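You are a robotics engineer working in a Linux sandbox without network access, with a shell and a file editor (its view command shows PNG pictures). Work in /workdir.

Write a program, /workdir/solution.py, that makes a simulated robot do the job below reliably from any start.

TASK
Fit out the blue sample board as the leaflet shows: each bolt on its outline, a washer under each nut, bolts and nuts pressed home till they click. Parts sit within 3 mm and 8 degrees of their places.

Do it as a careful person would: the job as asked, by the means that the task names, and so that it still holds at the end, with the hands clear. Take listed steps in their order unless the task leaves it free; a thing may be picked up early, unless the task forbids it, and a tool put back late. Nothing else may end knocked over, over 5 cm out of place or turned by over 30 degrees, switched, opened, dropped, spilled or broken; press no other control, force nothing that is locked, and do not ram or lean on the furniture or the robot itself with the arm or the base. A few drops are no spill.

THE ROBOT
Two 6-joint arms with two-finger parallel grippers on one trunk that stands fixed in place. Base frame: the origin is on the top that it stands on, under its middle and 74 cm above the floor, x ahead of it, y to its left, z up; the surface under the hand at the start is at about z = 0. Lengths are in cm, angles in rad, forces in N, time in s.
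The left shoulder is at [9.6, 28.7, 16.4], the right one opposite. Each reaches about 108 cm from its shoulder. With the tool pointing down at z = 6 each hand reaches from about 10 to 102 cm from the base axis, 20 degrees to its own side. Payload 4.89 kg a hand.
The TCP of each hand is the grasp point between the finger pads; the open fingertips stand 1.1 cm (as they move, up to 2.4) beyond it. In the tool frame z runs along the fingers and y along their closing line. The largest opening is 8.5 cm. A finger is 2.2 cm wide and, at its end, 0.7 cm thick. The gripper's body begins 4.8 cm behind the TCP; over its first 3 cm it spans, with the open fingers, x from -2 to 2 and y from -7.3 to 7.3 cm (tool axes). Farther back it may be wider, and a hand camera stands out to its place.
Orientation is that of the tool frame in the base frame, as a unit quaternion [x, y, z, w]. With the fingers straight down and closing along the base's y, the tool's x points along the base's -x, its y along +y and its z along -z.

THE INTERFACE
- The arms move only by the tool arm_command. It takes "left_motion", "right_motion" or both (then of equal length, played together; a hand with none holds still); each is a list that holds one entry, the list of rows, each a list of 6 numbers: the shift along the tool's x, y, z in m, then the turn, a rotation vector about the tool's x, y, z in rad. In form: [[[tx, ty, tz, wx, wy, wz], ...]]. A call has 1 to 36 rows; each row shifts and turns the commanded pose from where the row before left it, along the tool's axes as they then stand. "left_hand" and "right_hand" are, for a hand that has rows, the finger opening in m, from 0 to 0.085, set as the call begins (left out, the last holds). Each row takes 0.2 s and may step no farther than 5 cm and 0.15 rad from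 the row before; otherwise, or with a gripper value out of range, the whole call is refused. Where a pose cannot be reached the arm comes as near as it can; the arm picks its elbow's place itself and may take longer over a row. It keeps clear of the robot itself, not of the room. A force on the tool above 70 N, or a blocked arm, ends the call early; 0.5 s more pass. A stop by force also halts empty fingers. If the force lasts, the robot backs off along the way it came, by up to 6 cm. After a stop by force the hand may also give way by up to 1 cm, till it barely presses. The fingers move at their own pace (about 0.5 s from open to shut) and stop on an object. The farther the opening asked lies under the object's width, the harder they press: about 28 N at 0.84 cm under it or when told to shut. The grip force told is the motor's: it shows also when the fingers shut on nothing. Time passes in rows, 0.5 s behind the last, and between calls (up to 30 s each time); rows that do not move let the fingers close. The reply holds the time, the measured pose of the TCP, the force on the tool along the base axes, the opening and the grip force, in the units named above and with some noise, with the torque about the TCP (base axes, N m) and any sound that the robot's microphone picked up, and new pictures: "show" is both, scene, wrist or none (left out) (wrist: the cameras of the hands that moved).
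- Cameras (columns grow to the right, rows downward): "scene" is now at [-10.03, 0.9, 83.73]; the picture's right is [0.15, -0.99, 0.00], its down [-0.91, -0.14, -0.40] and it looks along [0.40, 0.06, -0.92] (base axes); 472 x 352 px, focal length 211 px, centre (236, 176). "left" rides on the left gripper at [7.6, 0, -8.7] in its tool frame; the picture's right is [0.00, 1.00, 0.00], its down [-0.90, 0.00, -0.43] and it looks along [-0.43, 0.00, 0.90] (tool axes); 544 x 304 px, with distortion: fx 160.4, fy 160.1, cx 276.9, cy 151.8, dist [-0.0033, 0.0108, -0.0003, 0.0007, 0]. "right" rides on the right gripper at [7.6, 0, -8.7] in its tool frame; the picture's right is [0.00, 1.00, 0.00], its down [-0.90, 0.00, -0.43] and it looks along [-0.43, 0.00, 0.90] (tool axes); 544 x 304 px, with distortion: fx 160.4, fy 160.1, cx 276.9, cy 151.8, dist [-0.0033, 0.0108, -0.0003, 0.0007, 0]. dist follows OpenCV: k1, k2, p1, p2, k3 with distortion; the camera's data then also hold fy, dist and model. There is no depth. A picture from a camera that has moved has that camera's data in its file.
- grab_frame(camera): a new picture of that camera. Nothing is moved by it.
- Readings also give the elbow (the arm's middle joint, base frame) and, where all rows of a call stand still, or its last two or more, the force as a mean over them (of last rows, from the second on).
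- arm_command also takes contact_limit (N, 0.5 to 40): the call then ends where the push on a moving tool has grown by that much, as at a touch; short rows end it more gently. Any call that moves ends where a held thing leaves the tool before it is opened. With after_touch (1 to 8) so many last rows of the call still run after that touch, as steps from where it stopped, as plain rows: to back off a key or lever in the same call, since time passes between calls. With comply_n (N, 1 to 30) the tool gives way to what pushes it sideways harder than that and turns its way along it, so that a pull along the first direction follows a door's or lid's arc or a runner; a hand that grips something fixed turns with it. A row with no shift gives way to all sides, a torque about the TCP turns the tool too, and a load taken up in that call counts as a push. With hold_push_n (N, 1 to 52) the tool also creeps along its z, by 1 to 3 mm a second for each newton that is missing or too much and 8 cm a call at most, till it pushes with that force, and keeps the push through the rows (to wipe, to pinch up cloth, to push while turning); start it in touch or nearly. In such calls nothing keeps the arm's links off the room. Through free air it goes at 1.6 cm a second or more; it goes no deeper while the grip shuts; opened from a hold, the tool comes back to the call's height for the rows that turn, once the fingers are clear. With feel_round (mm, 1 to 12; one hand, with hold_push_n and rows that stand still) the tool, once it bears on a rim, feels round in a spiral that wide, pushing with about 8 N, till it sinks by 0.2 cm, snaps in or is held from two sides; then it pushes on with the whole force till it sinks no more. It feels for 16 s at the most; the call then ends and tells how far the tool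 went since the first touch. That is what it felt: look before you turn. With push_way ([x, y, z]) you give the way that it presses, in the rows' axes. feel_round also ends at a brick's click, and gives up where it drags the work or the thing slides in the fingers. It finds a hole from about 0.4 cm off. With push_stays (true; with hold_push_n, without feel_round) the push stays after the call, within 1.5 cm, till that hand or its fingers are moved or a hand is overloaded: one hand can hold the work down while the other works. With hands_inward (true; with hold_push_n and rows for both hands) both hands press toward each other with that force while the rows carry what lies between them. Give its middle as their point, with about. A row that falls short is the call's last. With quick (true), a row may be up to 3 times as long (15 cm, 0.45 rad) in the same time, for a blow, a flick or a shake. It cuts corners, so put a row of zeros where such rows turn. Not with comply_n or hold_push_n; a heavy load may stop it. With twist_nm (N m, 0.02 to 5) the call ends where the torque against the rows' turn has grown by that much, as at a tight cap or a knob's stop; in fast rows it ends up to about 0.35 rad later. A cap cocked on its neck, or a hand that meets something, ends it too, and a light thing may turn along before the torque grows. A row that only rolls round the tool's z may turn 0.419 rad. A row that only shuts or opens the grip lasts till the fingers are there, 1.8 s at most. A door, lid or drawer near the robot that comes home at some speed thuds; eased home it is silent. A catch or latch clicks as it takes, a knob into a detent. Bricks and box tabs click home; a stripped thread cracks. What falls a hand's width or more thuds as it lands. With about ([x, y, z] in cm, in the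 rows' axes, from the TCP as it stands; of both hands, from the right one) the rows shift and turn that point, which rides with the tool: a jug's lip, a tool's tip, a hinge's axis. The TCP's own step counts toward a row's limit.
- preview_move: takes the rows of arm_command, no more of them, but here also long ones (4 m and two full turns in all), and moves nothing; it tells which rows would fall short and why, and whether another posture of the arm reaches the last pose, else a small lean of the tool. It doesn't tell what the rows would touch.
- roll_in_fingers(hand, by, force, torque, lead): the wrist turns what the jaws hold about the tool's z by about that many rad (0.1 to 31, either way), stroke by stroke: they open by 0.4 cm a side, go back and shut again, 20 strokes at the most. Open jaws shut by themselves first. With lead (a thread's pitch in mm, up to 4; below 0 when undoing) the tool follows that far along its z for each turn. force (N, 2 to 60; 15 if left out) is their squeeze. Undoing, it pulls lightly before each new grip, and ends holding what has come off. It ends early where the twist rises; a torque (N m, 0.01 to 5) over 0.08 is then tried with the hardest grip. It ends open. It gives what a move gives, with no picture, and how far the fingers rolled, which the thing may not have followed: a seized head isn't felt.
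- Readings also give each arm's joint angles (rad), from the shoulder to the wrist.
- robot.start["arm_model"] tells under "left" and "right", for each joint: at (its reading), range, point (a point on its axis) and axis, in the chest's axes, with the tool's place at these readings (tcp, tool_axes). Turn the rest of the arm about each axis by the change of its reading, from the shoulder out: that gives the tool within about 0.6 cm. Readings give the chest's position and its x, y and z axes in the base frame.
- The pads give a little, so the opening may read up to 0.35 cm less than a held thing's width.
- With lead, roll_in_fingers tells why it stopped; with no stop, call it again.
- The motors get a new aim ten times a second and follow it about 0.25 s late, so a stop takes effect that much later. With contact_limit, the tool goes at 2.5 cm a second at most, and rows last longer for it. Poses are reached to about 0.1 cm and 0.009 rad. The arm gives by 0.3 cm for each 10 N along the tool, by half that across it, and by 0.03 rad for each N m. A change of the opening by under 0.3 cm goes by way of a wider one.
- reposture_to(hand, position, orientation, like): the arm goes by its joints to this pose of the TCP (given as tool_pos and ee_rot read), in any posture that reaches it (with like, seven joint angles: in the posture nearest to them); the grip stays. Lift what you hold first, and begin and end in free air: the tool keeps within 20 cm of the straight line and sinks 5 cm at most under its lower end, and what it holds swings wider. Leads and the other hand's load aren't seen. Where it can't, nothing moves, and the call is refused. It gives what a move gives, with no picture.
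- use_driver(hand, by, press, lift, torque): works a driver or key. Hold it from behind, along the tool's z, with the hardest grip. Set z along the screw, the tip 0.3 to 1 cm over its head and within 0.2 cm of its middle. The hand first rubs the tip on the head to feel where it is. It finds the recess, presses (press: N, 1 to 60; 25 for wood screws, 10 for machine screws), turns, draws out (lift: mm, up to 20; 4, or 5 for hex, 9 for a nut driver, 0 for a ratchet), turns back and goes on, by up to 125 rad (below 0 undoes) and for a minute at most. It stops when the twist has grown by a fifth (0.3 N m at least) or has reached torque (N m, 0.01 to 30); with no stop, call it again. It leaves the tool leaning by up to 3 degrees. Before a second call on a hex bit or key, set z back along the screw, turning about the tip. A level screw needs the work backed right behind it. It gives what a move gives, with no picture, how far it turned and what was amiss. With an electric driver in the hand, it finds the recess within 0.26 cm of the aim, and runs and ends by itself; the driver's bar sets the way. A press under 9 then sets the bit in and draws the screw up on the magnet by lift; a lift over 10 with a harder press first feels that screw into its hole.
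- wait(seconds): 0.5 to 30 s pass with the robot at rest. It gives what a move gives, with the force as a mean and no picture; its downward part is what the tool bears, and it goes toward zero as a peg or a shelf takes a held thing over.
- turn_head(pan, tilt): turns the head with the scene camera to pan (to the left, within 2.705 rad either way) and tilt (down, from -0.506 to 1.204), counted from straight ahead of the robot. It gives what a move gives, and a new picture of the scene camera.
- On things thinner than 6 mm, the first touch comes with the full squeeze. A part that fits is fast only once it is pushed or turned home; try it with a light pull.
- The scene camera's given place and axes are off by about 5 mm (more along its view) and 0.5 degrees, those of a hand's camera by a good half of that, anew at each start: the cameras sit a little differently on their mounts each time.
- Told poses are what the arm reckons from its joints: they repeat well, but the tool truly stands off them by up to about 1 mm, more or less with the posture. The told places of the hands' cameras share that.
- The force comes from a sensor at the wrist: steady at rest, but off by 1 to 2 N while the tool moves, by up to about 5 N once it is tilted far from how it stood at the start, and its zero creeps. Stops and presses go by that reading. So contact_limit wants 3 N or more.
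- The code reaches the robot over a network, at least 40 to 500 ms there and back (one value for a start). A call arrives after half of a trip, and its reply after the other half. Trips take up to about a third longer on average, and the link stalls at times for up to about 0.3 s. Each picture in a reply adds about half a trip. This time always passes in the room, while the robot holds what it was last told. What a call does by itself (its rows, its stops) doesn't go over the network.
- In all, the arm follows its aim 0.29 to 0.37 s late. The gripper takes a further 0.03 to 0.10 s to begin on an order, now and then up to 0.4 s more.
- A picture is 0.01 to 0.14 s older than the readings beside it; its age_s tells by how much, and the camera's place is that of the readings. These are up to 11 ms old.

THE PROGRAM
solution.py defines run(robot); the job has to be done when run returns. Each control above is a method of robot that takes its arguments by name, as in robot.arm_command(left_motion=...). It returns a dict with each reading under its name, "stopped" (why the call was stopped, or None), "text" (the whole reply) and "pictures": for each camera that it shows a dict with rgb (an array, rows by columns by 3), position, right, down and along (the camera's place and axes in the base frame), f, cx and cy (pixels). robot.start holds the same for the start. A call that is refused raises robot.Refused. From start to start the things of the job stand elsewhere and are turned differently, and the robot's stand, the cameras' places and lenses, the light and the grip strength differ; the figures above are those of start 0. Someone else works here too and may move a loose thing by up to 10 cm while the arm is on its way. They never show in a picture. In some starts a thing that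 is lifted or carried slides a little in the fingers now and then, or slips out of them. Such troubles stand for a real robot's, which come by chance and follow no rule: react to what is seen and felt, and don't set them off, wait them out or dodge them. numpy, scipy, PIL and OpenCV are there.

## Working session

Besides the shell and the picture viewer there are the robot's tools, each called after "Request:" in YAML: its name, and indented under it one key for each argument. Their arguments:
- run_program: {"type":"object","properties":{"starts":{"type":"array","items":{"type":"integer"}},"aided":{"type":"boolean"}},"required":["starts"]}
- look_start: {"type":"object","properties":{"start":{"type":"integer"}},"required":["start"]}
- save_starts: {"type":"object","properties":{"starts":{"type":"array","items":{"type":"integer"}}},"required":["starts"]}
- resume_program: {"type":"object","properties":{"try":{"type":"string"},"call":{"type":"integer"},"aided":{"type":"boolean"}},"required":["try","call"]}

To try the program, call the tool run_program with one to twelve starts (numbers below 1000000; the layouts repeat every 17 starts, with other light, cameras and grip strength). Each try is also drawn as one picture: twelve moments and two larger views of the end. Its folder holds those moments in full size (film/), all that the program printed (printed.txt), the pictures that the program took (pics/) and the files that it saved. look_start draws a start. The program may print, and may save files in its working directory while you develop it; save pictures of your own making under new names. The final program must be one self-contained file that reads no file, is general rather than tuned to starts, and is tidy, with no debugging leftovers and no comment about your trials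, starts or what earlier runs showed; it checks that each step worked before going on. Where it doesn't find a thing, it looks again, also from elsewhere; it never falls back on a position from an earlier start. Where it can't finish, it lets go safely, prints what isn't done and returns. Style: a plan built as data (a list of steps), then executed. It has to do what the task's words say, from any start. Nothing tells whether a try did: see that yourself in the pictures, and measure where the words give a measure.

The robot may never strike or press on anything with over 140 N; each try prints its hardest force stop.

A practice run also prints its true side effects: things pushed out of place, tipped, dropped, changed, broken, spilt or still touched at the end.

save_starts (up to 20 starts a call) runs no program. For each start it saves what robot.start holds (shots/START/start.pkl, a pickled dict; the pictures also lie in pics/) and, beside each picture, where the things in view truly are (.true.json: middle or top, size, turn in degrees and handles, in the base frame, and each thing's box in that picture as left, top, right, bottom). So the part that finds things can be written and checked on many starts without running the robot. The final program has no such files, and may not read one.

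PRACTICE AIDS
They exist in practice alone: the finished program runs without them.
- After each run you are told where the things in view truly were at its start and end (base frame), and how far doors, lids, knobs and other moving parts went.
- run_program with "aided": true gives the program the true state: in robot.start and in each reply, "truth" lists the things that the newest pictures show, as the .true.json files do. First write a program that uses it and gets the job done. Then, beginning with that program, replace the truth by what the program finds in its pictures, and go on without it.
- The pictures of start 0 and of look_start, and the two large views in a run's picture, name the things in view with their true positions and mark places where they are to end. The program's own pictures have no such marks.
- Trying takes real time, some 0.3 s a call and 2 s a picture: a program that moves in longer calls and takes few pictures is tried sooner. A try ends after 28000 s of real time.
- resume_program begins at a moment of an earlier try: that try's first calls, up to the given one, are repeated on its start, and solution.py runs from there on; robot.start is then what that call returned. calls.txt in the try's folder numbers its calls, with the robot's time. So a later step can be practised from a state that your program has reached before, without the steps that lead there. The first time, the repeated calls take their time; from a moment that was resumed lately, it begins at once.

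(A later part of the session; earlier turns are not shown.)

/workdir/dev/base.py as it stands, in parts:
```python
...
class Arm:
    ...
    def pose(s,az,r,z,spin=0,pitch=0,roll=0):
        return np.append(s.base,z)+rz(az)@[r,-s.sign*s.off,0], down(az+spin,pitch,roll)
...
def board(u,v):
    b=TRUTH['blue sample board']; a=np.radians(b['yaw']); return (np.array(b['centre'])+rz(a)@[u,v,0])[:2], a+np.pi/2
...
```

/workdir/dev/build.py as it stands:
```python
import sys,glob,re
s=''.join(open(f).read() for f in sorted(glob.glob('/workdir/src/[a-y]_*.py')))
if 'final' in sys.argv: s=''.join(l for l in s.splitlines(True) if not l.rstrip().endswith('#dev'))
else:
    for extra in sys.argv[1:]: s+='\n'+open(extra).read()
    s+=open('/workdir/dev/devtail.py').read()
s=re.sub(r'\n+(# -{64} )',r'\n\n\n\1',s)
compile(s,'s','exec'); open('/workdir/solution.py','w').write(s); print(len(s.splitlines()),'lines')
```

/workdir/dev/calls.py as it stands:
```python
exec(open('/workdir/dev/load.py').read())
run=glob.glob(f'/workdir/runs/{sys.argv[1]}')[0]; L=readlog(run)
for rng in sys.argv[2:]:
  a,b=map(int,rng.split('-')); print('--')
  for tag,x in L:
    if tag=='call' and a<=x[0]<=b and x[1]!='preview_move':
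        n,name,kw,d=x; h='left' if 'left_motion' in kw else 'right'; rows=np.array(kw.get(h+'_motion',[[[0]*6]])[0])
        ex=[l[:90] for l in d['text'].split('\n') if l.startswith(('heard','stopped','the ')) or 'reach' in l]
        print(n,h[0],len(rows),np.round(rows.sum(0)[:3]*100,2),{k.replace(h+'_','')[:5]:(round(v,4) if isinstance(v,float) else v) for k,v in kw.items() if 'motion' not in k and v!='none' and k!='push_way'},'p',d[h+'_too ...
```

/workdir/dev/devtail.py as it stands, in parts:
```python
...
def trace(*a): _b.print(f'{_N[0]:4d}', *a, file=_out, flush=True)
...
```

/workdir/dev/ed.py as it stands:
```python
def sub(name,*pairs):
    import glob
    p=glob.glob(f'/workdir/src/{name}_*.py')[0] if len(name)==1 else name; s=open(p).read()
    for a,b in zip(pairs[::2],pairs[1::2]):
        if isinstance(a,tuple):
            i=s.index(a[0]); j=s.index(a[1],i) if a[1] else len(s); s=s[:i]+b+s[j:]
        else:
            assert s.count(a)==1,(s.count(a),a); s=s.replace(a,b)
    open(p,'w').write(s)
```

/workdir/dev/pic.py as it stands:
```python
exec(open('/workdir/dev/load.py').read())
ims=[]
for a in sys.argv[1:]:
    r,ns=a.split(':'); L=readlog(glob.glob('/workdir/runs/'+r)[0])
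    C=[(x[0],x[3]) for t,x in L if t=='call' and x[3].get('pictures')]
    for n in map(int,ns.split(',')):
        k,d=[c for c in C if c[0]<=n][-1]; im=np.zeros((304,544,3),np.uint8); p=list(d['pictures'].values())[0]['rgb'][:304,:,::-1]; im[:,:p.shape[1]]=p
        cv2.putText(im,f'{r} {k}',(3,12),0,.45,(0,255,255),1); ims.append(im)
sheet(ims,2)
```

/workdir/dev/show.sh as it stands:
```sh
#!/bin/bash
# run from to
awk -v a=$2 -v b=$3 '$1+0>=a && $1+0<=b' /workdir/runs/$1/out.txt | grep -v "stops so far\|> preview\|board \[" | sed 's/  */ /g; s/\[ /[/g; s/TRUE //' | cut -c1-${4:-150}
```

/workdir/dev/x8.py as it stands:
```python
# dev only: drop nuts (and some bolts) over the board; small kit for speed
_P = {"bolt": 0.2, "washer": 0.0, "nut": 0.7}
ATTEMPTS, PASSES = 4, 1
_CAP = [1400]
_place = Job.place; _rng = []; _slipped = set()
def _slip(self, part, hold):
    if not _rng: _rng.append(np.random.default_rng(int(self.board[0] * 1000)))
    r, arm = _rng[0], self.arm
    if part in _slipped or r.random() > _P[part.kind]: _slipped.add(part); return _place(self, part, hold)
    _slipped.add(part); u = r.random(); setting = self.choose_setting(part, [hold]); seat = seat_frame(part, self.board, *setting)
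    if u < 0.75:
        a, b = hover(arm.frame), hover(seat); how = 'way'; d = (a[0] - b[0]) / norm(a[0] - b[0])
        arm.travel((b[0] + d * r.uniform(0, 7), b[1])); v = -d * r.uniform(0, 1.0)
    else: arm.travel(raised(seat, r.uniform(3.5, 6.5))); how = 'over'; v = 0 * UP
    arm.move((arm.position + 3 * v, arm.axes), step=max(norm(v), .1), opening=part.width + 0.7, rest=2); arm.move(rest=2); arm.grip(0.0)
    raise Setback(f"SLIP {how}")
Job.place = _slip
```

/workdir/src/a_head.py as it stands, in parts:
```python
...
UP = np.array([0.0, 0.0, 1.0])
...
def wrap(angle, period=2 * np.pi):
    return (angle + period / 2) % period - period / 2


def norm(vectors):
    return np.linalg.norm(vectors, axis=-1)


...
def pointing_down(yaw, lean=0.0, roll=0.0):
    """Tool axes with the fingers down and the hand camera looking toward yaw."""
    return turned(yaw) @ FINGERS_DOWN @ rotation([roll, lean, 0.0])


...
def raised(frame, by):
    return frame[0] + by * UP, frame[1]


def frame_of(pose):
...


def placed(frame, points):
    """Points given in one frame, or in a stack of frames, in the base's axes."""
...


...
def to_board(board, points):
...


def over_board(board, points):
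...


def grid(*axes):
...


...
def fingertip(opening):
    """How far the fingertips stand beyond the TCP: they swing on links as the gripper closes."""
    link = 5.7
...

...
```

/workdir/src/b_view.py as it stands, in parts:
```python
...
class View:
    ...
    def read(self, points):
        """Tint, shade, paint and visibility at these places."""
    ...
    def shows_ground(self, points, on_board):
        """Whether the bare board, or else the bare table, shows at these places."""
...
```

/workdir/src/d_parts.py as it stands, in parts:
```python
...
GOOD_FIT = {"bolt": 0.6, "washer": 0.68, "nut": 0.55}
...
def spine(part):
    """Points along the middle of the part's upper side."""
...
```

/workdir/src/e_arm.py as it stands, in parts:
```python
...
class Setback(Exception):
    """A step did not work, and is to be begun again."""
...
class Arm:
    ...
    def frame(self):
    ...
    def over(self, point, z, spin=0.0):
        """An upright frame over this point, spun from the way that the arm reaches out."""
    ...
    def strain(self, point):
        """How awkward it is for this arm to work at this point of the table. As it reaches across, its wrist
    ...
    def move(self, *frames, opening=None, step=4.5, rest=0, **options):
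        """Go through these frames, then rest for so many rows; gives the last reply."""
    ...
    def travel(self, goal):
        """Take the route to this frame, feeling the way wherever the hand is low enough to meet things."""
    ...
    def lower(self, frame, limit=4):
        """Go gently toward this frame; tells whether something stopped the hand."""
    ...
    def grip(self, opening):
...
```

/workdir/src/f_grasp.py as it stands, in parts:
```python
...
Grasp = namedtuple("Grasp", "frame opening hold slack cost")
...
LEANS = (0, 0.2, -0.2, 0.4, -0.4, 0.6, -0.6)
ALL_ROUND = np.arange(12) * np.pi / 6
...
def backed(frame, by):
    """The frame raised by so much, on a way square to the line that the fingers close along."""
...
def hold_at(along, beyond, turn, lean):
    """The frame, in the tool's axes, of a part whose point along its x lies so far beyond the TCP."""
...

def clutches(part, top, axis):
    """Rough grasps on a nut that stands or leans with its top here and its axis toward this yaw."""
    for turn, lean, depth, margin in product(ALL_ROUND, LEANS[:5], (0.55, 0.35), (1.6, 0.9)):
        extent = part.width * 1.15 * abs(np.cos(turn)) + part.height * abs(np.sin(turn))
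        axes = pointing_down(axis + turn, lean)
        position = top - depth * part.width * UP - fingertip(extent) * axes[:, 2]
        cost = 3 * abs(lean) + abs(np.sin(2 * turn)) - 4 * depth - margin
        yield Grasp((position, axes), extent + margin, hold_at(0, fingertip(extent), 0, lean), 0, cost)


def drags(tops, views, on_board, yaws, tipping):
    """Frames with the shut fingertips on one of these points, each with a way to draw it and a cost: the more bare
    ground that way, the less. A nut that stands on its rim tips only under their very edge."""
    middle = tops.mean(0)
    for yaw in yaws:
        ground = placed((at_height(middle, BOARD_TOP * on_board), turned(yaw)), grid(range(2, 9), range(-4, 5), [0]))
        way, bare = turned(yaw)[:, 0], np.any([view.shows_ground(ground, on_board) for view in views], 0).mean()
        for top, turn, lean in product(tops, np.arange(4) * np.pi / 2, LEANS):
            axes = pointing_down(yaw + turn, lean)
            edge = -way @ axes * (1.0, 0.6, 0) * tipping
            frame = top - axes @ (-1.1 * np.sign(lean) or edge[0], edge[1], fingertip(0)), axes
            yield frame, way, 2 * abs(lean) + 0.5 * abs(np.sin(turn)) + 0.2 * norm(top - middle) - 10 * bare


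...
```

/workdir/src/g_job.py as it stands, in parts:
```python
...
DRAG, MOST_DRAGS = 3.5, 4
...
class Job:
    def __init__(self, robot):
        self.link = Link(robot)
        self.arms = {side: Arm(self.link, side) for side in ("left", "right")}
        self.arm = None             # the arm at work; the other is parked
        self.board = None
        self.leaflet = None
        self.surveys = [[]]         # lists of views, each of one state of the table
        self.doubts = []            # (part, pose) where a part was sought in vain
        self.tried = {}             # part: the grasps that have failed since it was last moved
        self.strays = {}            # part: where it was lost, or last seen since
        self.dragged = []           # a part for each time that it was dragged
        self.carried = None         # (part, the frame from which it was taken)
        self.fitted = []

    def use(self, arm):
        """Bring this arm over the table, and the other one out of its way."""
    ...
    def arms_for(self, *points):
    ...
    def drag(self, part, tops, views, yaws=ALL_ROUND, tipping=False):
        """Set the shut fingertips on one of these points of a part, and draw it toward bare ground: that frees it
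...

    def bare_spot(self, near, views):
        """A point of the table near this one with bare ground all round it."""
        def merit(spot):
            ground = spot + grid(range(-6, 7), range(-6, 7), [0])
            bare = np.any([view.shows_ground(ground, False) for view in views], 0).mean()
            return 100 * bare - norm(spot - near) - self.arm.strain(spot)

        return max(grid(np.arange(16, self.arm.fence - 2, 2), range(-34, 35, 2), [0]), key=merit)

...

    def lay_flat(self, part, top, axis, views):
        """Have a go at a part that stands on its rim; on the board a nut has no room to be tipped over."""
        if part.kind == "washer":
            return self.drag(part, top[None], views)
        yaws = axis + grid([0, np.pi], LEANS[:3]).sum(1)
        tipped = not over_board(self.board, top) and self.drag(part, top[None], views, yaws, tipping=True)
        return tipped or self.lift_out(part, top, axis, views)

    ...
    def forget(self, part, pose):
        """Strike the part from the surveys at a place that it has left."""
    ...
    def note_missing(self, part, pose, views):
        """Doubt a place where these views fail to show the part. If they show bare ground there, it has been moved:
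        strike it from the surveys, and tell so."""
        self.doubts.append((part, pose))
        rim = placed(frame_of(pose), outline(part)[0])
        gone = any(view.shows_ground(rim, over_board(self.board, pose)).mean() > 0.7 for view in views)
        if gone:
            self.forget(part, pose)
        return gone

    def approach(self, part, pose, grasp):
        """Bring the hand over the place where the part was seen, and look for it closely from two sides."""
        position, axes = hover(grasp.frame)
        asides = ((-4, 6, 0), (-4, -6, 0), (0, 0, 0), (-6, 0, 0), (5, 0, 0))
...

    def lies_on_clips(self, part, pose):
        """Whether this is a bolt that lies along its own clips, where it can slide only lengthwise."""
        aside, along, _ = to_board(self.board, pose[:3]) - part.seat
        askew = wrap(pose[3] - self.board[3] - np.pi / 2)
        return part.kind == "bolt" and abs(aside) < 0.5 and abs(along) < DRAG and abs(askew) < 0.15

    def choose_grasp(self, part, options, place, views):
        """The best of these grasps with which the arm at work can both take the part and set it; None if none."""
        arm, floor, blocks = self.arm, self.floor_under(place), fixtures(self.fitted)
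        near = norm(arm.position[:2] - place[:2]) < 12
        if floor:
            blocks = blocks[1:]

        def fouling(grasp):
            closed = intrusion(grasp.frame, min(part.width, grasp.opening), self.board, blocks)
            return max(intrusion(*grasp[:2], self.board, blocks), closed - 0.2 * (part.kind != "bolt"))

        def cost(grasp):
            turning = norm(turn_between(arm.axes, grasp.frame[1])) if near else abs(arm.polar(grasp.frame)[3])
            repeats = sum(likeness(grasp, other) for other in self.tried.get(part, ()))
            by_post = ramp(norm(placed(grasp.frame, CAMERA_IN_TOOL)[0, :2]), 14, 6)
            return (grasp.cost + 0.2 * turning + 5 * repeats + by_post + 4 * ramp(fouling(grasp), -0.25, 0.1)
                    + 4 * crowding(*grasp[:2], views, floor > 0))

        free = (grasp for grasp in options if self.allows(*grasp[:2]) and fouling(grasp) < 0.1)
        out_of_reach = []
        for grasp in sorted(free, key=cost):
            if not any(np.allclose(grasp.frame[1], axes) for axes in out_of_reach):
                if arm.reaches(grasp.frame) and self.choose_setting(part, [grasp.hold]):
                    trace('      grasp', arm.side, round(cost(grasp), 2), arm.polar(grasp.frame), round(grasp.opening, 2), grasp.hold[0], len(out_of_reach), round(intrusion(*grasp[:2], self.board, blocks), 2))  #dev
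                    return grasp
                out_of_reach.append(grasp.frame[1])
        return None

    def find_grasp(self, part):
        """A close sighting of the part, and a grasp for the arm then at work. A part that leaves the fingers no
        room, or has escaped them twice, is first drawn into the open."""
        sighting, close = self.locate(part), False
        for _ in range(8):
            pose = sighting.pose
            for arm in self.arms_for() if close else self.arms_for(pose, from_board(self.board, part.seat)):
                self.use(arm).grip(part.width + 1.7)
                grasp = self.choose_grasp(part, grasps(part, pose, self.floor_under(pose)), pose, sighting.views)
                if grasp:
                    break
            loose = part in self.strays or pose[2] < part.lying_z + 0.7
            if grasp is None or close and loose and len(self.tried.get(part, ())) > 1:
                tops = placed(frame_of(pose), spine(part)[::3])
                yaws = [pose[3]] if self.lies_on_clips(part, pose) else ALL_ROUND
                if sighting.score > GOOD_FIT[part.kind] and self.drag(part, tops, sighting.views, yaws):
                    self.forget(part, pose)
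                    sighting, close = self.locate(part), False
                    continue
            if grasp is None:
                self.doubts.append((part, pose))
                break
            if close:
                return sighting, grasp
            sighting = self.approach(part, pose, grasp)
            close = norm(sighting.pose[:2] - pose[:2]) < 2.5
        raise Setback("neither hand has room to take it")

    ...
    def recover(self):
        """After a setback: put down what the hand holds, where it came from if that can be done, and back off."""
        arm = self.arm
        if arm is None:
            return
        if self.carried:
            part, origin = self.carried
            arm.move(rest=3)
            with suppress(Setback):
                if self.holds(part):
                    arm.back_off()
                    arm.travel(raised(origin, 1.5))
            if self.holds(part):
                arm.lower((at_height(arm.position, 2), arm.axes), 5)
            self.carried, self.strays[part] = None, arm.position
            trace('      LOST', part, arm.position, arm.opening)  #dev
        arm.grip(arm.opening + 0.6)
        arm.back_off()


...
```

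View /workdir/v/a.png

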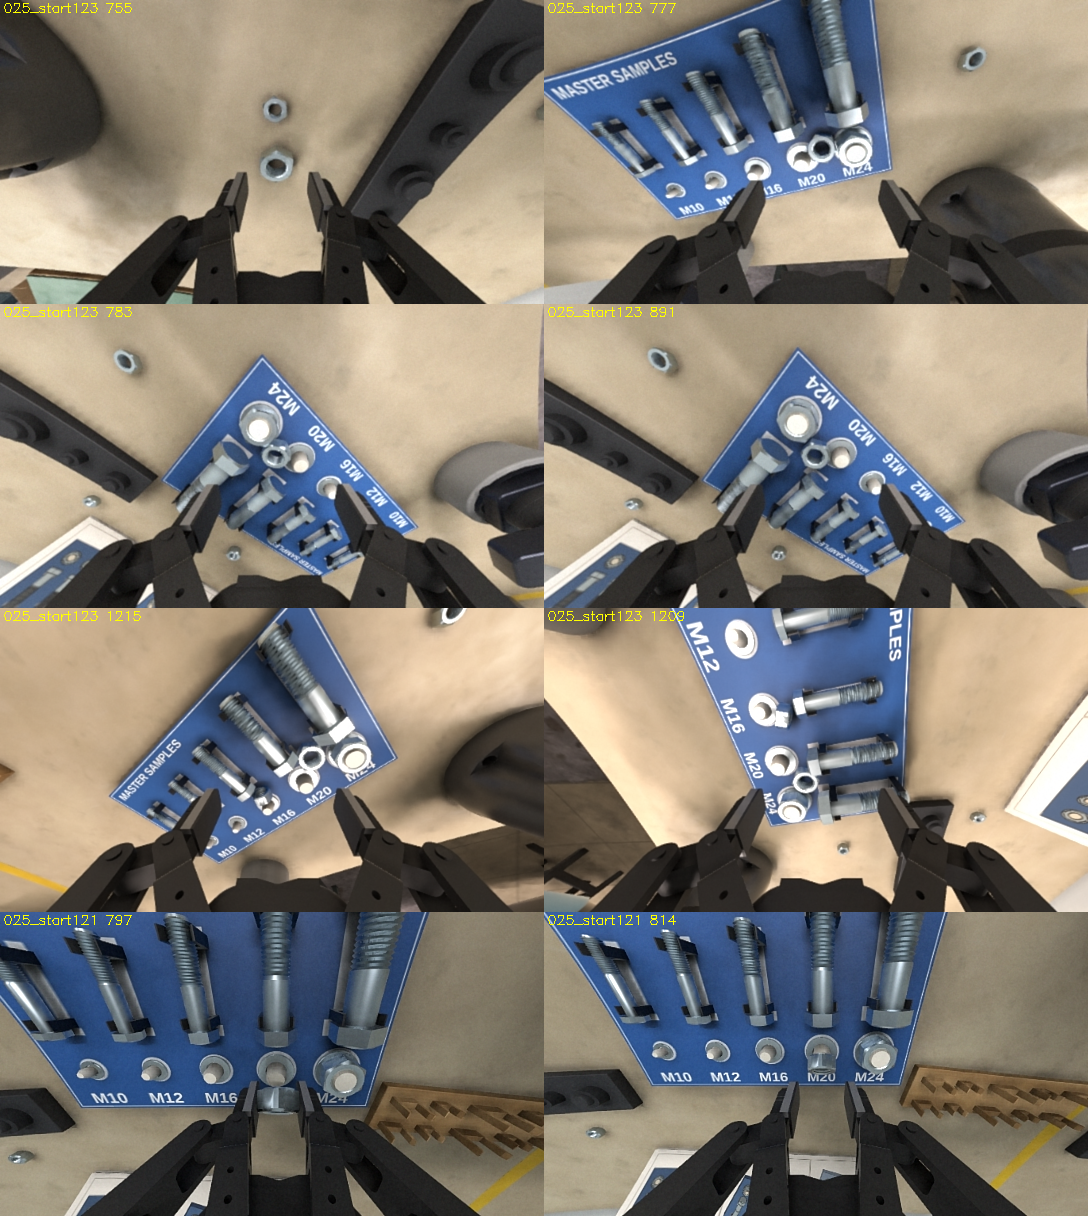

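```bash
cd /workdir && grep -n "GOOD_FIT =" -A2 src/d_parts.py; python3 - <<'E'
exec(open('dev/ed.py').read())
sub('f', ('def clutches(','def drags('), '''def clutches(part, top, axis, flat):
    """Rough grasps on a nut with its top here, turned by steps from this yaw: that of its axis unless it lies flat."""
    corners = 1.15 * part.width
    depths = np.multiply((0.75, 0.5), part.height) if flat else np.multiply((0.55, 0.35), part.width)
    for turn, lean, depth, aside, margin in product(ALL_ROUND, LEANS[:5], depths, (0, 0.5, -0.5), (1.6, 0.9, 0.3)):
        extent = corners if flat else corners * abs(np.cos(turn)) + part.height * abs(np.sin(turn))
        axes = pointing_down(axis + turn, lean)
        position = top - depth * UP - axes @ (aside, 0, fingertip(extent))
        cost = 3 * abs(lean) + abs(np.sin(2 * turn)) + abs(aside) - 1.5 * depth - margin
        yield Grasp((position, axes), extent + margin, hold_at(0, fingertip(extent), 0, lean), 0, cost)


''')
sub('g', ('    def bare_spot(','    def lay_flat('), '''    def bare_spot(self, views):
        """An upright frame, level with the hand and near it, over a point of the table with bare ground all round."""
        def merit(spot):
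            ground = spot + grid(range(-6, 7), range(-6, 7), [0])
            bare = np.any([view.shows_ground(ground, False) for view in views], 0).mean()
            return 100 * bare - norm(spot - self.arm.position) - self.arm.strain(spot)

        spots = grid(np.arange(16, self.arm.fence - 2, 2), range(-34, 35, 2), [0])
        return self.arm.over(max(spots, key=merit), self.arm.position[2])

    def lift_out(self, part, top, axis, views, flat=False):
        """Take a nut however it lies, and put it down on the open table. Tells whether that could be tried."""
        arm = self.use(self.arms_for(top)[0])
        grasp = self.choose_grasp(part, clutches(part, top, axis, flat), top, views)
        if grasp is None:
            return False
        self.tried.setdefault(part, []).append(grasp)
        arm.grip(grasp.opening)
        arm.travel(backed(grasp.frame, part.width))
        arm.lower(grasp.frame)
        arm.move(opening=0.0, rest=5)
        trace('      clutch', part, flat, arm.opening, arm.position - grasp.frame[0])  #dev
        if arm.opening > part.height / 2:
            self.carried = part, self.bare_spot(views)
            del self.tried[part]
        self.recover()
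        return True

    def make_room(self, part, pose, views):
        """Get a part out of a corner. Tells whether that could be tried."""
        if part.kind == "nut" and over_board(self.board, pose):
            if self.lift_out(part, pose[:3] + part.height / 2 * UP, self.board[3], views, flat=True):
                return True
        aside, along, _ = to_board(self.board, pose[:3]) - part.seat
        askew = wrap(pose[3] - self.board[3] - np.pi / 2)
        on_clips = part.kind == "bolt" and abs(aside) < 0.5 and abs(along) < DRAG and abs(askew) < 0.15
        return self.drag(part, placed(frame_of(pose), spine(part)[::3]), views, [pose[3]] if on_clips else ALL_ROUND)

''',
('    def lies_on_clips(','    def choose_grasp('), '',
('''                tops = placed(frame_of(pose), spine(part)[::3])
''','''                    self.forget(part, pose)
                    sighting, close'''), '''                if sighting.score > GOOD_FIT[part.kind] and self.make_room(part, pose, sighting.views):
''',
'''        self.forget(part, pose)
        return hold
''','''        self.forget(part, pose)
        if part.kind == "nut" and over_board(self.board, pose) and score < GOOD_FIT[part.kind]:
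            self.carried = part, self.bare_spot(sighting.views + self.surveys[-1])
            raise Setback("it may sit askew in the fingers")
        return hold
''',
'''        """After a setback: put down what the hand holds, where it came from if that can be done, and back off."""''',
'''        """Put down what the hand holds, in the place meant for that if it can be done, and back off."""''',
'''# (part, the frame from which it was taken)''','''# (part, a frame where it can be put down)''',
'''            part, origin = self.carried
''','''            part, refuge = self.carried
''','raised(origin, 1.5)','raised(refuge, 1.5)')
E
python3 dev/build.py final && python3 dev/lint.py; sed -i 's/_P = {"bolt": 0.2, "washer": 0.0, "nut": 0.7}/_P = {"bolt": 0.1, "washer": 0.0, "nut": 0.9}/' dev/x8.py; python3 dev/build.py dev/x8.py; bash dev/show.sh 025_start122 268 440 170 | grep -v "press " | head -50
```

```text
5:GOOD_FIT = {"bolt": 0.6, "washer": 0.68, "nut": 0.55}
6-
7-
1630 lines
unused def run
undefined set()
1724 lines
 268 PRINT fit the M10 bolt: SLIP way
 269 LOST M10 bolt [35.45 18.96 11.45] 0.0
 284 candidate 0.86 0.86 rival 0.00 [37.14 21.72 0.7 6.42 0.06] err [0.03 -0.08 0. ] yaw 178 tilt 150
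 287 grasp left 3.32 [-0.2 34.5 2.8 -2.8 -0.06 -0.2 ] 1.5 [0. 0. 2.15] 0 -0.41
 294 candidate 0.88 0.88 rival 0.00 [37.21 21.73 0.87 0.16 0.12] err [0.09 -0.09 0.17] yaw 179 tilt 150
 297 grasp left 3.03 [-0.2 34.65 2.86 -2.78 -0.12 -0.2 ] 1.5 [0. 0. 2.04] 0 -0.42
 300 exact 0.76 [37.29 21.68 0.97 0.15 0.08] err [0.2 0.05 0.27] yaw -179 tilt 150
 304 PRINT fit the M10 bolt: the fingers don't get down beside it
 319 candidate 0.83 0.83 rival 0.00 [37.28 20.57 0.77 0.04 0.04] err [-0.02 -0.02 0.07] yaw 177 tilt 150
 330 eased [0.4 0. 1.9] 0
 330 drag M10 bolt [0.92 69.11 3.73 -0.39 -0.2 -0. ] [0.87 0.5 -0. ] [0. 0.04 -0.01] [0.4 0. 1.9]
 331 dragged [3.01 1.8 -0.01] [-2. -0.9 3.1]
 345 candidate 0.89 0.89 rival 0.00 [39.94 22.3 0.7 0.2 0.06] err [-0.06 0.01 -0. ] yaw 179 tilt 150
 351 grasp left 1.22 [-0.18 37. 2.57 0.38 0.06 0. ] 2.1 [0. 0. 1.87] 0 -0.26
 357 candidate 0.85 0.85 rival 0.00 [39.94 22.26 0.7 0.21 0.06] err [-0.06 -0.02 0. ] yaw 179 tilt 150
 360 grasp left 1.31 [-0.17 37.37 2.54 0.38 0.06 -0. ] 2.1 [0.44 0. 1.86] 0 -0.27
 362 PRINT fit the M10 bolt: the left arm was stopped
 377 candidate 0.87 0.87 rival 0.00 [40. 22.27 0.7 0.21 0.06] err [-0.01 -0.03 -0. ] yaw 179 tilt 150
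 380 grasp left 3.82 [-0.18 37.07 2.57 -2.76 -0.06 -0. ] 1.5 [0. 0. 1.87] 0 -0.47
 386 candidate 0.89 0.89 rival 0.00 [40.04 22.25 0.75 0.21 0.08] err [0.03 -0.06 0.05] yaw 179 tilt 150
 389 grasp left 3.47 [-0.17 36.86 2.82 -2.75 -0.08 -0.2 ] 1.5 [0. 0. 2.12] 0 -0.85
 391 PRINT fit the M10 bolt: the left arm was stopped
 396 see that all bolts have clicked
 406 candidate 0.86 0.86 rival 0.00 [39.99 22.26 0.7 6.49 0.06] err [-0.02 -0.03 -0. ] yaw 179 tilt 150
 409 grasp left 5.74 [-0.17 38.13 2.71 0.37 0.46 -0. ] 1.5 [0.41 0. 2.45] 0 -0.77
 415 candidate 0.89 0.89 rival 0.00 [40.01 22.23 0.82 6.5 0.1 ] err [-0. -0.07 0.12] yaw 180 tilt 150
 418 grasp left 5.55 [-0.18 37.82 2.79 0.39 0.1 -0.2 ] 1.5 [0.44 0. 2.07] 0 -0.23
 425 eased [-1.5 0.4 5.2] 0
 425 drag M10 bolt [-0.18 36.59 3.65 0.18 0. 0. ] [1. 0. -0.] [0.05 0. -0.03] [-1.5 0.4 5.2]
 426 dragged [3.46 -0.05 -0.04] [-2.4 0.7 6.8]
 440 candidate 0.85 0.85 rival 0.00 [43.15 22.28 0.7 0.19 0.06] err [-0.06 -0.01 0. ] yaw 178 tilt 150
```

```bash
cd /workdir && python3 dev/calls.py 025_start122 360-364 | cut -c1-330; python3 dev/calls.py 025_start122 390-392| cut -c1-330; grep -E "^ (362|391) " runs/025_start122/out.txt | cut -c1-400; python3 dev/pic.py 025_start122:357,386
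```

```text
--
361 l 2 [3.52 6.07 0.25] {} p [40.7, 22.41, 11.41] F [1.4, -0.3, -0.2] T [0.06, 0.19, 0.02] o 2.73 0.2 
362 l 2 [-0.16  0.05  6.37] {'conta': 8} p [40.51, 22.44, 6.31] F [0.6, -0.3, 0.7] T [0.03, 0.03, 0.02] o 2.73 0.1 ['stopped in row 2 (left hand): touch; the c']
363 l 3 [0. 0. 0.] {'hand': 0.0333} p [40.51, 22.45, 6.31] F [0.0, 0.0, -1.0] T [0.0, -0.02, 0.02] o 3.33 0.0 
364 l 1 [ 0.11  0.01 -1.69] {'conta': 15} p [40.48, 22.48, 7.97] F [0.6, 0.0, 0.0] T [-0.02, 0.05, 0.0] o 3.33 0.1 
--
390 l 3 [ 4.12  4.37 -0.1 ] {} p [40.15, 23.94, 11.53] F [-0.2, 0.2, -1.3] T [-0.11, -0.05, 0.01] o 2.67 0.0 
391 l 2 [ 0.22 -0.55  6.23] {'conta': 8} p [40.0, 23.21, 6.57] F [-0.6, 1.1, 0.6] T [-0.15, -0.13, 0.03] o 2.67 0.0 ['stopped in row 2 (left hand): touch; the c']
392 l 3 [0. 0. 0.] {'hand': 0.0327} p [40.0, 23.21, 6.56] F [-0.9, 0.6, -0.8] T [-0.14, -0.14, 0.04] o 3.27 0.1 
 362 PRINT fit the M10 bolt: the left arm was stopped
 391 PRINT fit the M10 bolt: the left arm was stopped
```

View /workdir/v/a.png

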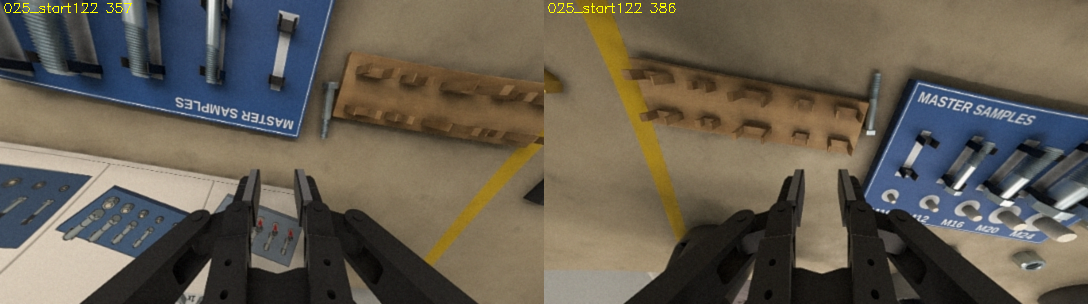

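Request:
run_program:
  starts: [121,123,126,127,128,129]
  aided: true

```text
start 121: the program ran to its end; ended at 2476 s after 1401 calls; force stops 0; side effects: none; picture: runs/026_start121/film.png
truly, at the start (base frame, cm): blue sample board middle [20.8, 3.8, 2.7], turned 94.0 degrees; size ten washer middle [35.8, -34.2, 2.7], turned -82.0 degrees; size twelve washer middle [34.6, -24.7, 2.7], turned -82.0 degrees; size sixteen washer middle [36.5, -39.0, 2.8], turned -82.0 degrees; size twenty washer middle [34.0, -19.9, 2.8], turned -82.0 degrees; size twenty-four washer middle [35.2, -29.5, 2.8], turned -82.0 degrees; size ten nut middle [42.9, -25.5, 0.4], turned 58.0 degrees; size ten bolt middle [30.8, 40.4, 2.3], turned -92.0 degrees; size twelve bolt middle [41.8, 36.2, 0.8], turned -63.0 degrees; size sixteen nut middle [2.2, -15.2, 0.7], turned 174.0 degrees; size sixteen bolt middle [28.8, 50.6, 1.0], turned 143.0 degrees; size twenty nut middle [0.8, -29.6, 0.8], turned 175.0 degrees; size twenty bolt middle [38.3, 7.2, 1.3], turned 48.0 degrees; size twenty-four nut middle [22.5, -24.6, 1.0], turned 42.0 degrees; size twenty-four bolt middle [21.1, 29.3, 1.7], turned 26.0 degrees; leaflet middle [56.4, 3.0, 13.3], turned -90.0 degrees
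truly, at the end (base frame, cm): blue sample board middle [20.8, 3.8, 2.7], turned 94.0 degrees; size ten nut middle [42.9, -25.5, 0.4], turned 58.0 degrees; size ten bolt middle [19.9, -1.5, 2.8], turned -84.0 degrees; size twelve nut middle [17.6, -42.2, 0.5], turned 162.0 degrees; size twelve bolt middle [19.0, -2.9, 3.4], turned 94.0 degrees; size sixteen bolt middle [18.2, 3.3, 3.7], turned 94.0 degrees; size twenty nut middle [25.4, 10.0, 3.2], turned -146.0 degrees; size twenty bolt middle [17.1, 9.5, 4.0], turned 94.0 degrees; size twenty-four nut middle [24.9, 16.2, 3.5], turned -27.0 degrees; size twenty-four bolt middle [16.1, 15.6, 4.4], turned 93.0 degrees; bolt rest middle [30.6, 35.3, 2.2], turned -92.0 degrees

start 123: the program ran to its end; ended at 1964 s after 1134 calls; force stops 1, the hardest at 70 N; side effects: none; picture: runs/026_start123/film.png
truly, at the start (base frame, cm): blue sample board middle [22.4, -10.8, 2.7], turned -80.0 degrees; size ten washer middle [41.5, -42.7, 2.7], turned -85.0 degrees; size twelve washer middle [40.7, -33.2, 2.7], turned -85.0 degrees; size sixteen washer middle [41.9, -47.5, 2.8], turned -85.0 degrees; size twenty washer middle [40.2, -28.4, 2.8], turned -85.0 degrees; size twenty-four washer middle [41.1, -38.0, 2.8], turned -85.0 degrees; size ten nut middle [48.5, -28.6, 0.4], turned -116.0 degrees; size ten bolt middle [40.5, 34.0, 2.3], turned -88.0 degrees; size twelve bolt middle [24.3, 23.2, 0.8], turned 5.0 degrees; size sixteen nut middle [39.2, -6.8, 0.7], turned 161.0 degrees; size sixteen bolt middle [46.7, 8.8, 1.0], turned 30.0 degrees; size twenty nut middle [29.2, -41.0, 0.8], turned -100.0 degrees; size twenty bolt middle [26.4, 15.2, 1.3], turned -101.0 degrees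; size twenty-four nut middle [45.3, -7.0, 1.0], turned -63.0 degrees; size twenty-four bolt middle [39.4, 43.1, 1.5], turned 0.0 degrees; leaflet middle [61.3, -6.1, 13.3], turned -90.0 degrees
truly, at the end (base frame, cm): blue sample board middle [22.5, -10.8, 2.7], turned -80.0 degrees; size ten washer middle [15.2, 0.8, 2.2], turned -13.0 degrees; size twelve washer middle [16.4, -5.3, 2.2], turned -164.0 degrees; size sixteen washer middle [17.5, -11.4, 2.3], turned 15.0 degrees; size twenty washer middle [18.5, -17.5, 2.3], turned -165.0 degrees; size twenty-four washer middle [19.8, -23.5, 2.3], turned 16.0 degrees; size ten nut middle [15.3, 0.8, 2.7], turned 39.0 degrees; size ten bolt middle [22.1, 2.1, 3.3], turned -80.0 degrees; size twelve nut middle [16.4, -5.3, 2.9], turned 160.0 degrees; size twelve bolt middle [23.5, -4.0, 3.4], turned -80.0 degrees; size sixteen nut middle [17.5, -11.4, 3.1], turned -140.0 degrees; size sixteen bolt middle [25.0, -10.0, 3.7], turned -80.0 degrees; size twenty nut middle [18.6, -17.5, 3.2], turned 40.0 degrees; size twenty bolt middle [26.7, -16.0, 4.0], turned -80.0 degrees; size twenty-four nut middle [19.7, -23.6, 3.5], turned -140.0 degrees; size twenty-four bolt middle [28.4, -22.0, 4.4], turned -79.0 degrees

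start 126: the program ran to its end; ended at 2332 s after 1401 calls; force stops 0; side effects: none; picture: runs/026_start126/film.png
truly, at the start (base frame, cm): blue sample board middle [36.9, 8.1, 2.7], turned -95.0 degrees; size ten washer middle [43.4, -29.3, 2.7], turned -80.0 degrees; size twelve washer middle [41.8, -19.8, 2.7], turned -80.0 degrees; size sixteen washer middle [44.2, -34.0, 2.8], turned -80.0 degrees; size twenty washer middle [41.0, -15.1, 2.8], turned -80.0 degrees; size twenty-four washer middle [42.6, -24.6, 2.8], turned -80.0 degrees; size ten bolt middle [35.5, 45.1, 2.3], turned -90.0 degrees; size twelve bolt middle [43.5, 31.9, 0.8], turned -160.0 degrees; size sixteen nut middle [47.0, -40.4, 0.7], turned -179.0 degrees; size sixteen bolt middle [40.5, 54.2, 1.0], turned -113.0 degrees; size twenty nut middle [34.0, -40.3, 0.8], turned 9.0 degrees; size twenty bolt middle [26.7, 49.8, 1.3], turned -134.0 degrees; size twenty-four nut middle [10.0, -23.1, 1.0], turned 76.0 degrees; size twenty-four bolt middle [21.4, 37.0, 1.7], turned 63.0 degrees; leaflet middle [60.5, 7.9, 13.3], turned -90.0 degrees; washer board middle [42.6, -24.6, 1.6], turned -80.0 degrees
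truly, at the end (base frame, cm): blue sample board middle [36.9, 8.3, 2.7], turned -96.0 degrees; size ten washer middle [33.2, 21.4, 2.2], turned -22.0 degrees; size twelve washer middle [32.5, 15.2, 2.2], turned 5.0 degrees; size sixteen washer middle [18.0, -5.9, 0.2], turned 67.0 degrees; size twenty washer middle [31.4, 2.9, 2.3], turned 7.0 degrees; size twenty-four washer middle [30.7, -3.3, 2.3], turned 6.0 degrees; size ten nut middle [33.1, 21.4, 2.7], turned -156.0 degrees; size ten bolt middle [40.0, 20.7, 3.3], turned -95.0 degrees; size twelve nut middle [32.5, 15.1, 2.9], turned -150.0 degrees; size twelve bolt middle [39.7, 14.5, 3.4], turned -96.0 degrees; size sixteen nut middle [31.9, 9.0, 3.1], turned -36.0 degrees; size sixteen bolt middle [39.5, 8.3, 3.7], turned -95.0 degrees; size twenty nut middle [33.7, -2.1, 3.8], turned -96.0 degrees; size twenty bolt middle [39.5, 2.1, 4.0], turned -95.0 degrees; size twenty-four nut middle [30.7, -3.3, 3.5], turned 84.0 degrees; size twenty-four bolt middle [39.6, -4.2, 4.4], turned -96.0 degrees

start 127: the program ran to its end; ended at 2598 s after 1401 calls; force stops 0; side effects: none; picture: runs/026_start127/film.png
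truly, at the start (base frame, cm): blue sample board middle [31.9, 2.5, 2.7], turned -91.0 degrees; size ten washer middle [37.4, -35.6, 2.7], turned -83.0 degrees; size twelve washer middle [36.2, -26.0, 2.7], turned -83.0 degrees; size sixteen washer middle [38.0, -40.3, 2.8], turned -83.0 degrees; size twenty washer middle [35.5, -21.3, 2.8], turned -83.0 degrees; size twenty-four washer middle [36.8, -30.8, 2.8], turned -83.0 degrees; size ten bolt middle [34.0, 39.9, 2.3], turned -92.0 degrees; size twelve bolt middle [45.6, 18.1, 0.8], turned 7.0 degrees; size sixteen nut middle [9.3, -21.2, 0.7], turned 105.0 degrees; size sixteen bolt middle [45.1, 48.6, 1.0], turned -62.0 degrees; size twenty nut middle [57.6, -29.6, 0.8], turned -134.0 degrees; size twenty bolt middle [24.5, 35.2, 1.3], turned 14.0 degrees; size twenty-four nut middle [19.0, -36.9, 1.0], turned -106.0 degrees; size twenty-four bolt middle [47.2, 36.0, 1.7], turned -52.0 degrees; leaflet middle [59.9, -1.2, 13.3], turned -92.0 degrees; washer board middle [36.8, -30.8, 1.6], turned -83.0 degrees
truly, at the end (base frame, cm): blue sample board middle [31.9, 2.5, 2.7], turned -91.0 degrees; size sixteen washer middle [26.9, 2.9, 2.3], turned 8.0 degrees; size twenty washer middle [26.9, -3.3, 2.3], turned -172.0 degrees; size twenty-four washer middle [26.8, -9.5, 2.3], turned -172.0 degrees; size ten nut middle [17.4, -5.1, 0.4], turned -28.0 degrees; size ten bolt middle [34.0, 15.2, 3.3], turned -91.0 degrees; size twelve bolt middle [36.1, 5.4, 3.8], turned 155.0 degrees; size sixteen bolt middle [34.1, 3.4, 3.1], turned -165.0 degrees; size twenty nut middle [28.1, -5.8, 3.1], turned 106.0 degrees; size twenty bolt middle [35.0, -3.4, 4.0], turned -91.0 degrees; size twenty-four nut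 middle [26.7, -9.5, 3.5], turned 29.0 degrees; size twenty-four bolt middle [35.6, -9.6, 4.4], turned -91.0 degrees; washer board middle [36.8, -30.8, 1.6], turned -83.0 degrees; leaflet middle [59.9, -1.2, 13.3], turned -92.0 degrees; bolt rest middle [33.8, 34.7, 2.2], turned -92.0 degrees

start 128: the program ran to its end; ended at 1487 s after 880 calls; force stops 0; side effects: none; picture: runs/026_start128/film.png
truly, at the start (base frame, cm): blue sample board middle [33.5, 3.0, 2.7], turned -90.0 degrees; size ten washer middle [45.3, -37.0, 2.7], turned -94.0 degrees; size twelve washer middle [46.1, -27.5, 2.7], turned -94.0 degrees; size sixteen washer middle [45.0, -41.8, 2.8], turned -94.0 degrees; size twenty washer middle [46.5, -22.7, 2.8], turned -94.0 degrees; size twenty-four washer middle [45.7, -32.3, 2.8], turned -94.0 degrees; size ten bolt middle [34.7, 39.6, 2.3], turned -85.0 degrees; size twelve nut middle [48.3, -47.8, 0.5], turned 3.0 degrees; size twelve bolt middle [47.8, 44.6, 0.8], turned -32.0 degrees; size sixteen nut middle [17.5, -8.8, 0.7], turned 165.0 degrees; size sixteen bolt middle [24.2, 41.6, 1.0], turned 158.0 degrees; size twenty nut middle [32.4, -18.2, 0.8], turned -63.0 degrees; size twenty bolt middle [46.7, 23.4, 1.3], turned -96.0 degrees; size twenty-four nut middle [17.0, -1.8, 1.0], turned 113.0 degrees; size twenty-four bolt middle [47.1, 32.2, 1.7], turned -121.0 degrees; leaflet middle [61.4, 3.0, 13.3], turned -90.0 degrees
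truly, at the end (base frame, cm): blue sample board middle [33.5, 2.9, 2.7], turned -90.0 degrees; size twelve washer middle [28.5, 9.4, 2.2], turned -5.0 degrees; size sixteen washer middle [28.5, 3.2, 2.3], turned -4.0 degrees; size twenty washer middle [28.6, -3.0, 2.3], turned 175.0 degrees; size twenty-four washer middle [28.6, -9.2, 2.3], turned -11.0 degrees; size ten nut middle [28.4, 15.6, 2.7], turned -90.0 degrees; size ten bolt middle [35.4, 15.7, 3.3], turned -90.0 degrees; size twelve nut middle [28.5, 9.4, 2.9], turned 30.0 degrees; size twelve bolt middle [35.7, 9.5, 3.4], turned -89.0 degrees; size sixteen nut middle [28.5, 3.2, 3.1], turned -30.0 degrees; size sixteen bolt middle [36.1, 3.3, 3.7], turned -90.0 degrees; size twenty nut middle [28.5, -3.0, 3.2], turned 30.0 degrees; size twenty bolt middle [36.8, -2.9, 4.0], turned -90.0 degrees; size twenty-four nut middle [28.6, -9.2, 3.5], turned -149.0 degrees; size twenty-four bolt middle [37.4, -9.1, 4.4], turned -90.0 degrees; leaflet middle [61.4, 3.0, 13.3], turned -90.0 degrees

start 129: the program ran to its end; ended at 2277 s after 1211 calls; force stops 0; side effects: none; picture: runs/026_start129/film.png
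truly, at the start (base frame, cm): blue sample board middle [24.9, 3.1, 2.7], turned -3.0 degrees; size ten washer middle [37.5, -27.4, 2.7], turned -97.0 degrees; size twelve washer middle [38.6, -17.8, 2.7], turned -97.0 degrees; size sixteen washer middle [36.9, -32.1, 2.8], turned -97.0 degrees; size twenty washer middle [39.2, -13.1, 2.8], turned -97.0 degrees; size twenty-four washer middle [38.1, -22.6, 2.8], turned -97.0 degrees; size ten bolt middle [35.6, 41.2, 2.3], turned -86.0 degrees; size twelve bolt middle [45.6, 31.2, 0.8], turned 137.0 degrees; size sixteen bolt middle [23.9, 28.8, 1.0], turned 87.0 degrees; size twenty nut middle [29.7, -22.9, 0.8], turned 133.0 degrees; size twenty bolt middle [24.3, 45.4, 1.3], turned 123.0 degrees; size twenty-four nut middle [45.9, -42.4, 1.0], turned 140.0 degrees; size twenty-four bolt middle [36.0, 36.0, 3.4], turned -86.0 degrees; leaflet middle [58.4, -8.1, 13.3], turned -92.0 degrees; washer board middle [38.1, -22.6, 1.6], turned -97.0 degrees; bolt rest middle [36.0, 35.9, 2.2], turned -86.0 degrees
truly, at the end (base frame, cm): blue sample board middle [24.9, 3.2, 2.7], turned -3.0 degrees; size ten washer middle [11.9, -1.0, 2.2], turned 79.0 degrees; size twelve washer middle [18.1, -1.4, 2.2], turned -101.0 degrees; size sixteen washer middle [24.3, -1.7, 2.3], turned 78.0 degrees; size twenty washer middle [30.4, -2.2, 2.3], turned -102.0 degrees; size twenty-four washer middle [36.7, -2.6, 2.3], turned -102.0 degrees; size ten nut middle [11.9, -1.1, 2.7], turned 57.0 degrees; size ten bolt middle [12.3, 5.8, 3.3], turned -3.0 degrees; size twelve nut middle [18.1, -1.4, 2.9], turned 118.0 degrees; size twelve bolt middle [18.5, 5.8, 3.4], turned -3.0 degrees; size sixteen nut middle [24.3, -1.8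, 3.1], turned 177.0 degrees; size sixteen bolt middle [24.7, 5.8, 3.7], turned -2.0 degrees; size twenty nut middle [30.5, -2.2, 3.2], turned -124.0 degrees; size twenty bolt middle [31.0, 6.0, 4.0], turned -3.0 degrees; size twenty-four nut middle [36.7, -2.6, 3.5], turned -3.0 degrees; size twenty-four bolt middle [37.2, 6.3, 4.4], turned -3.0 degrees
```

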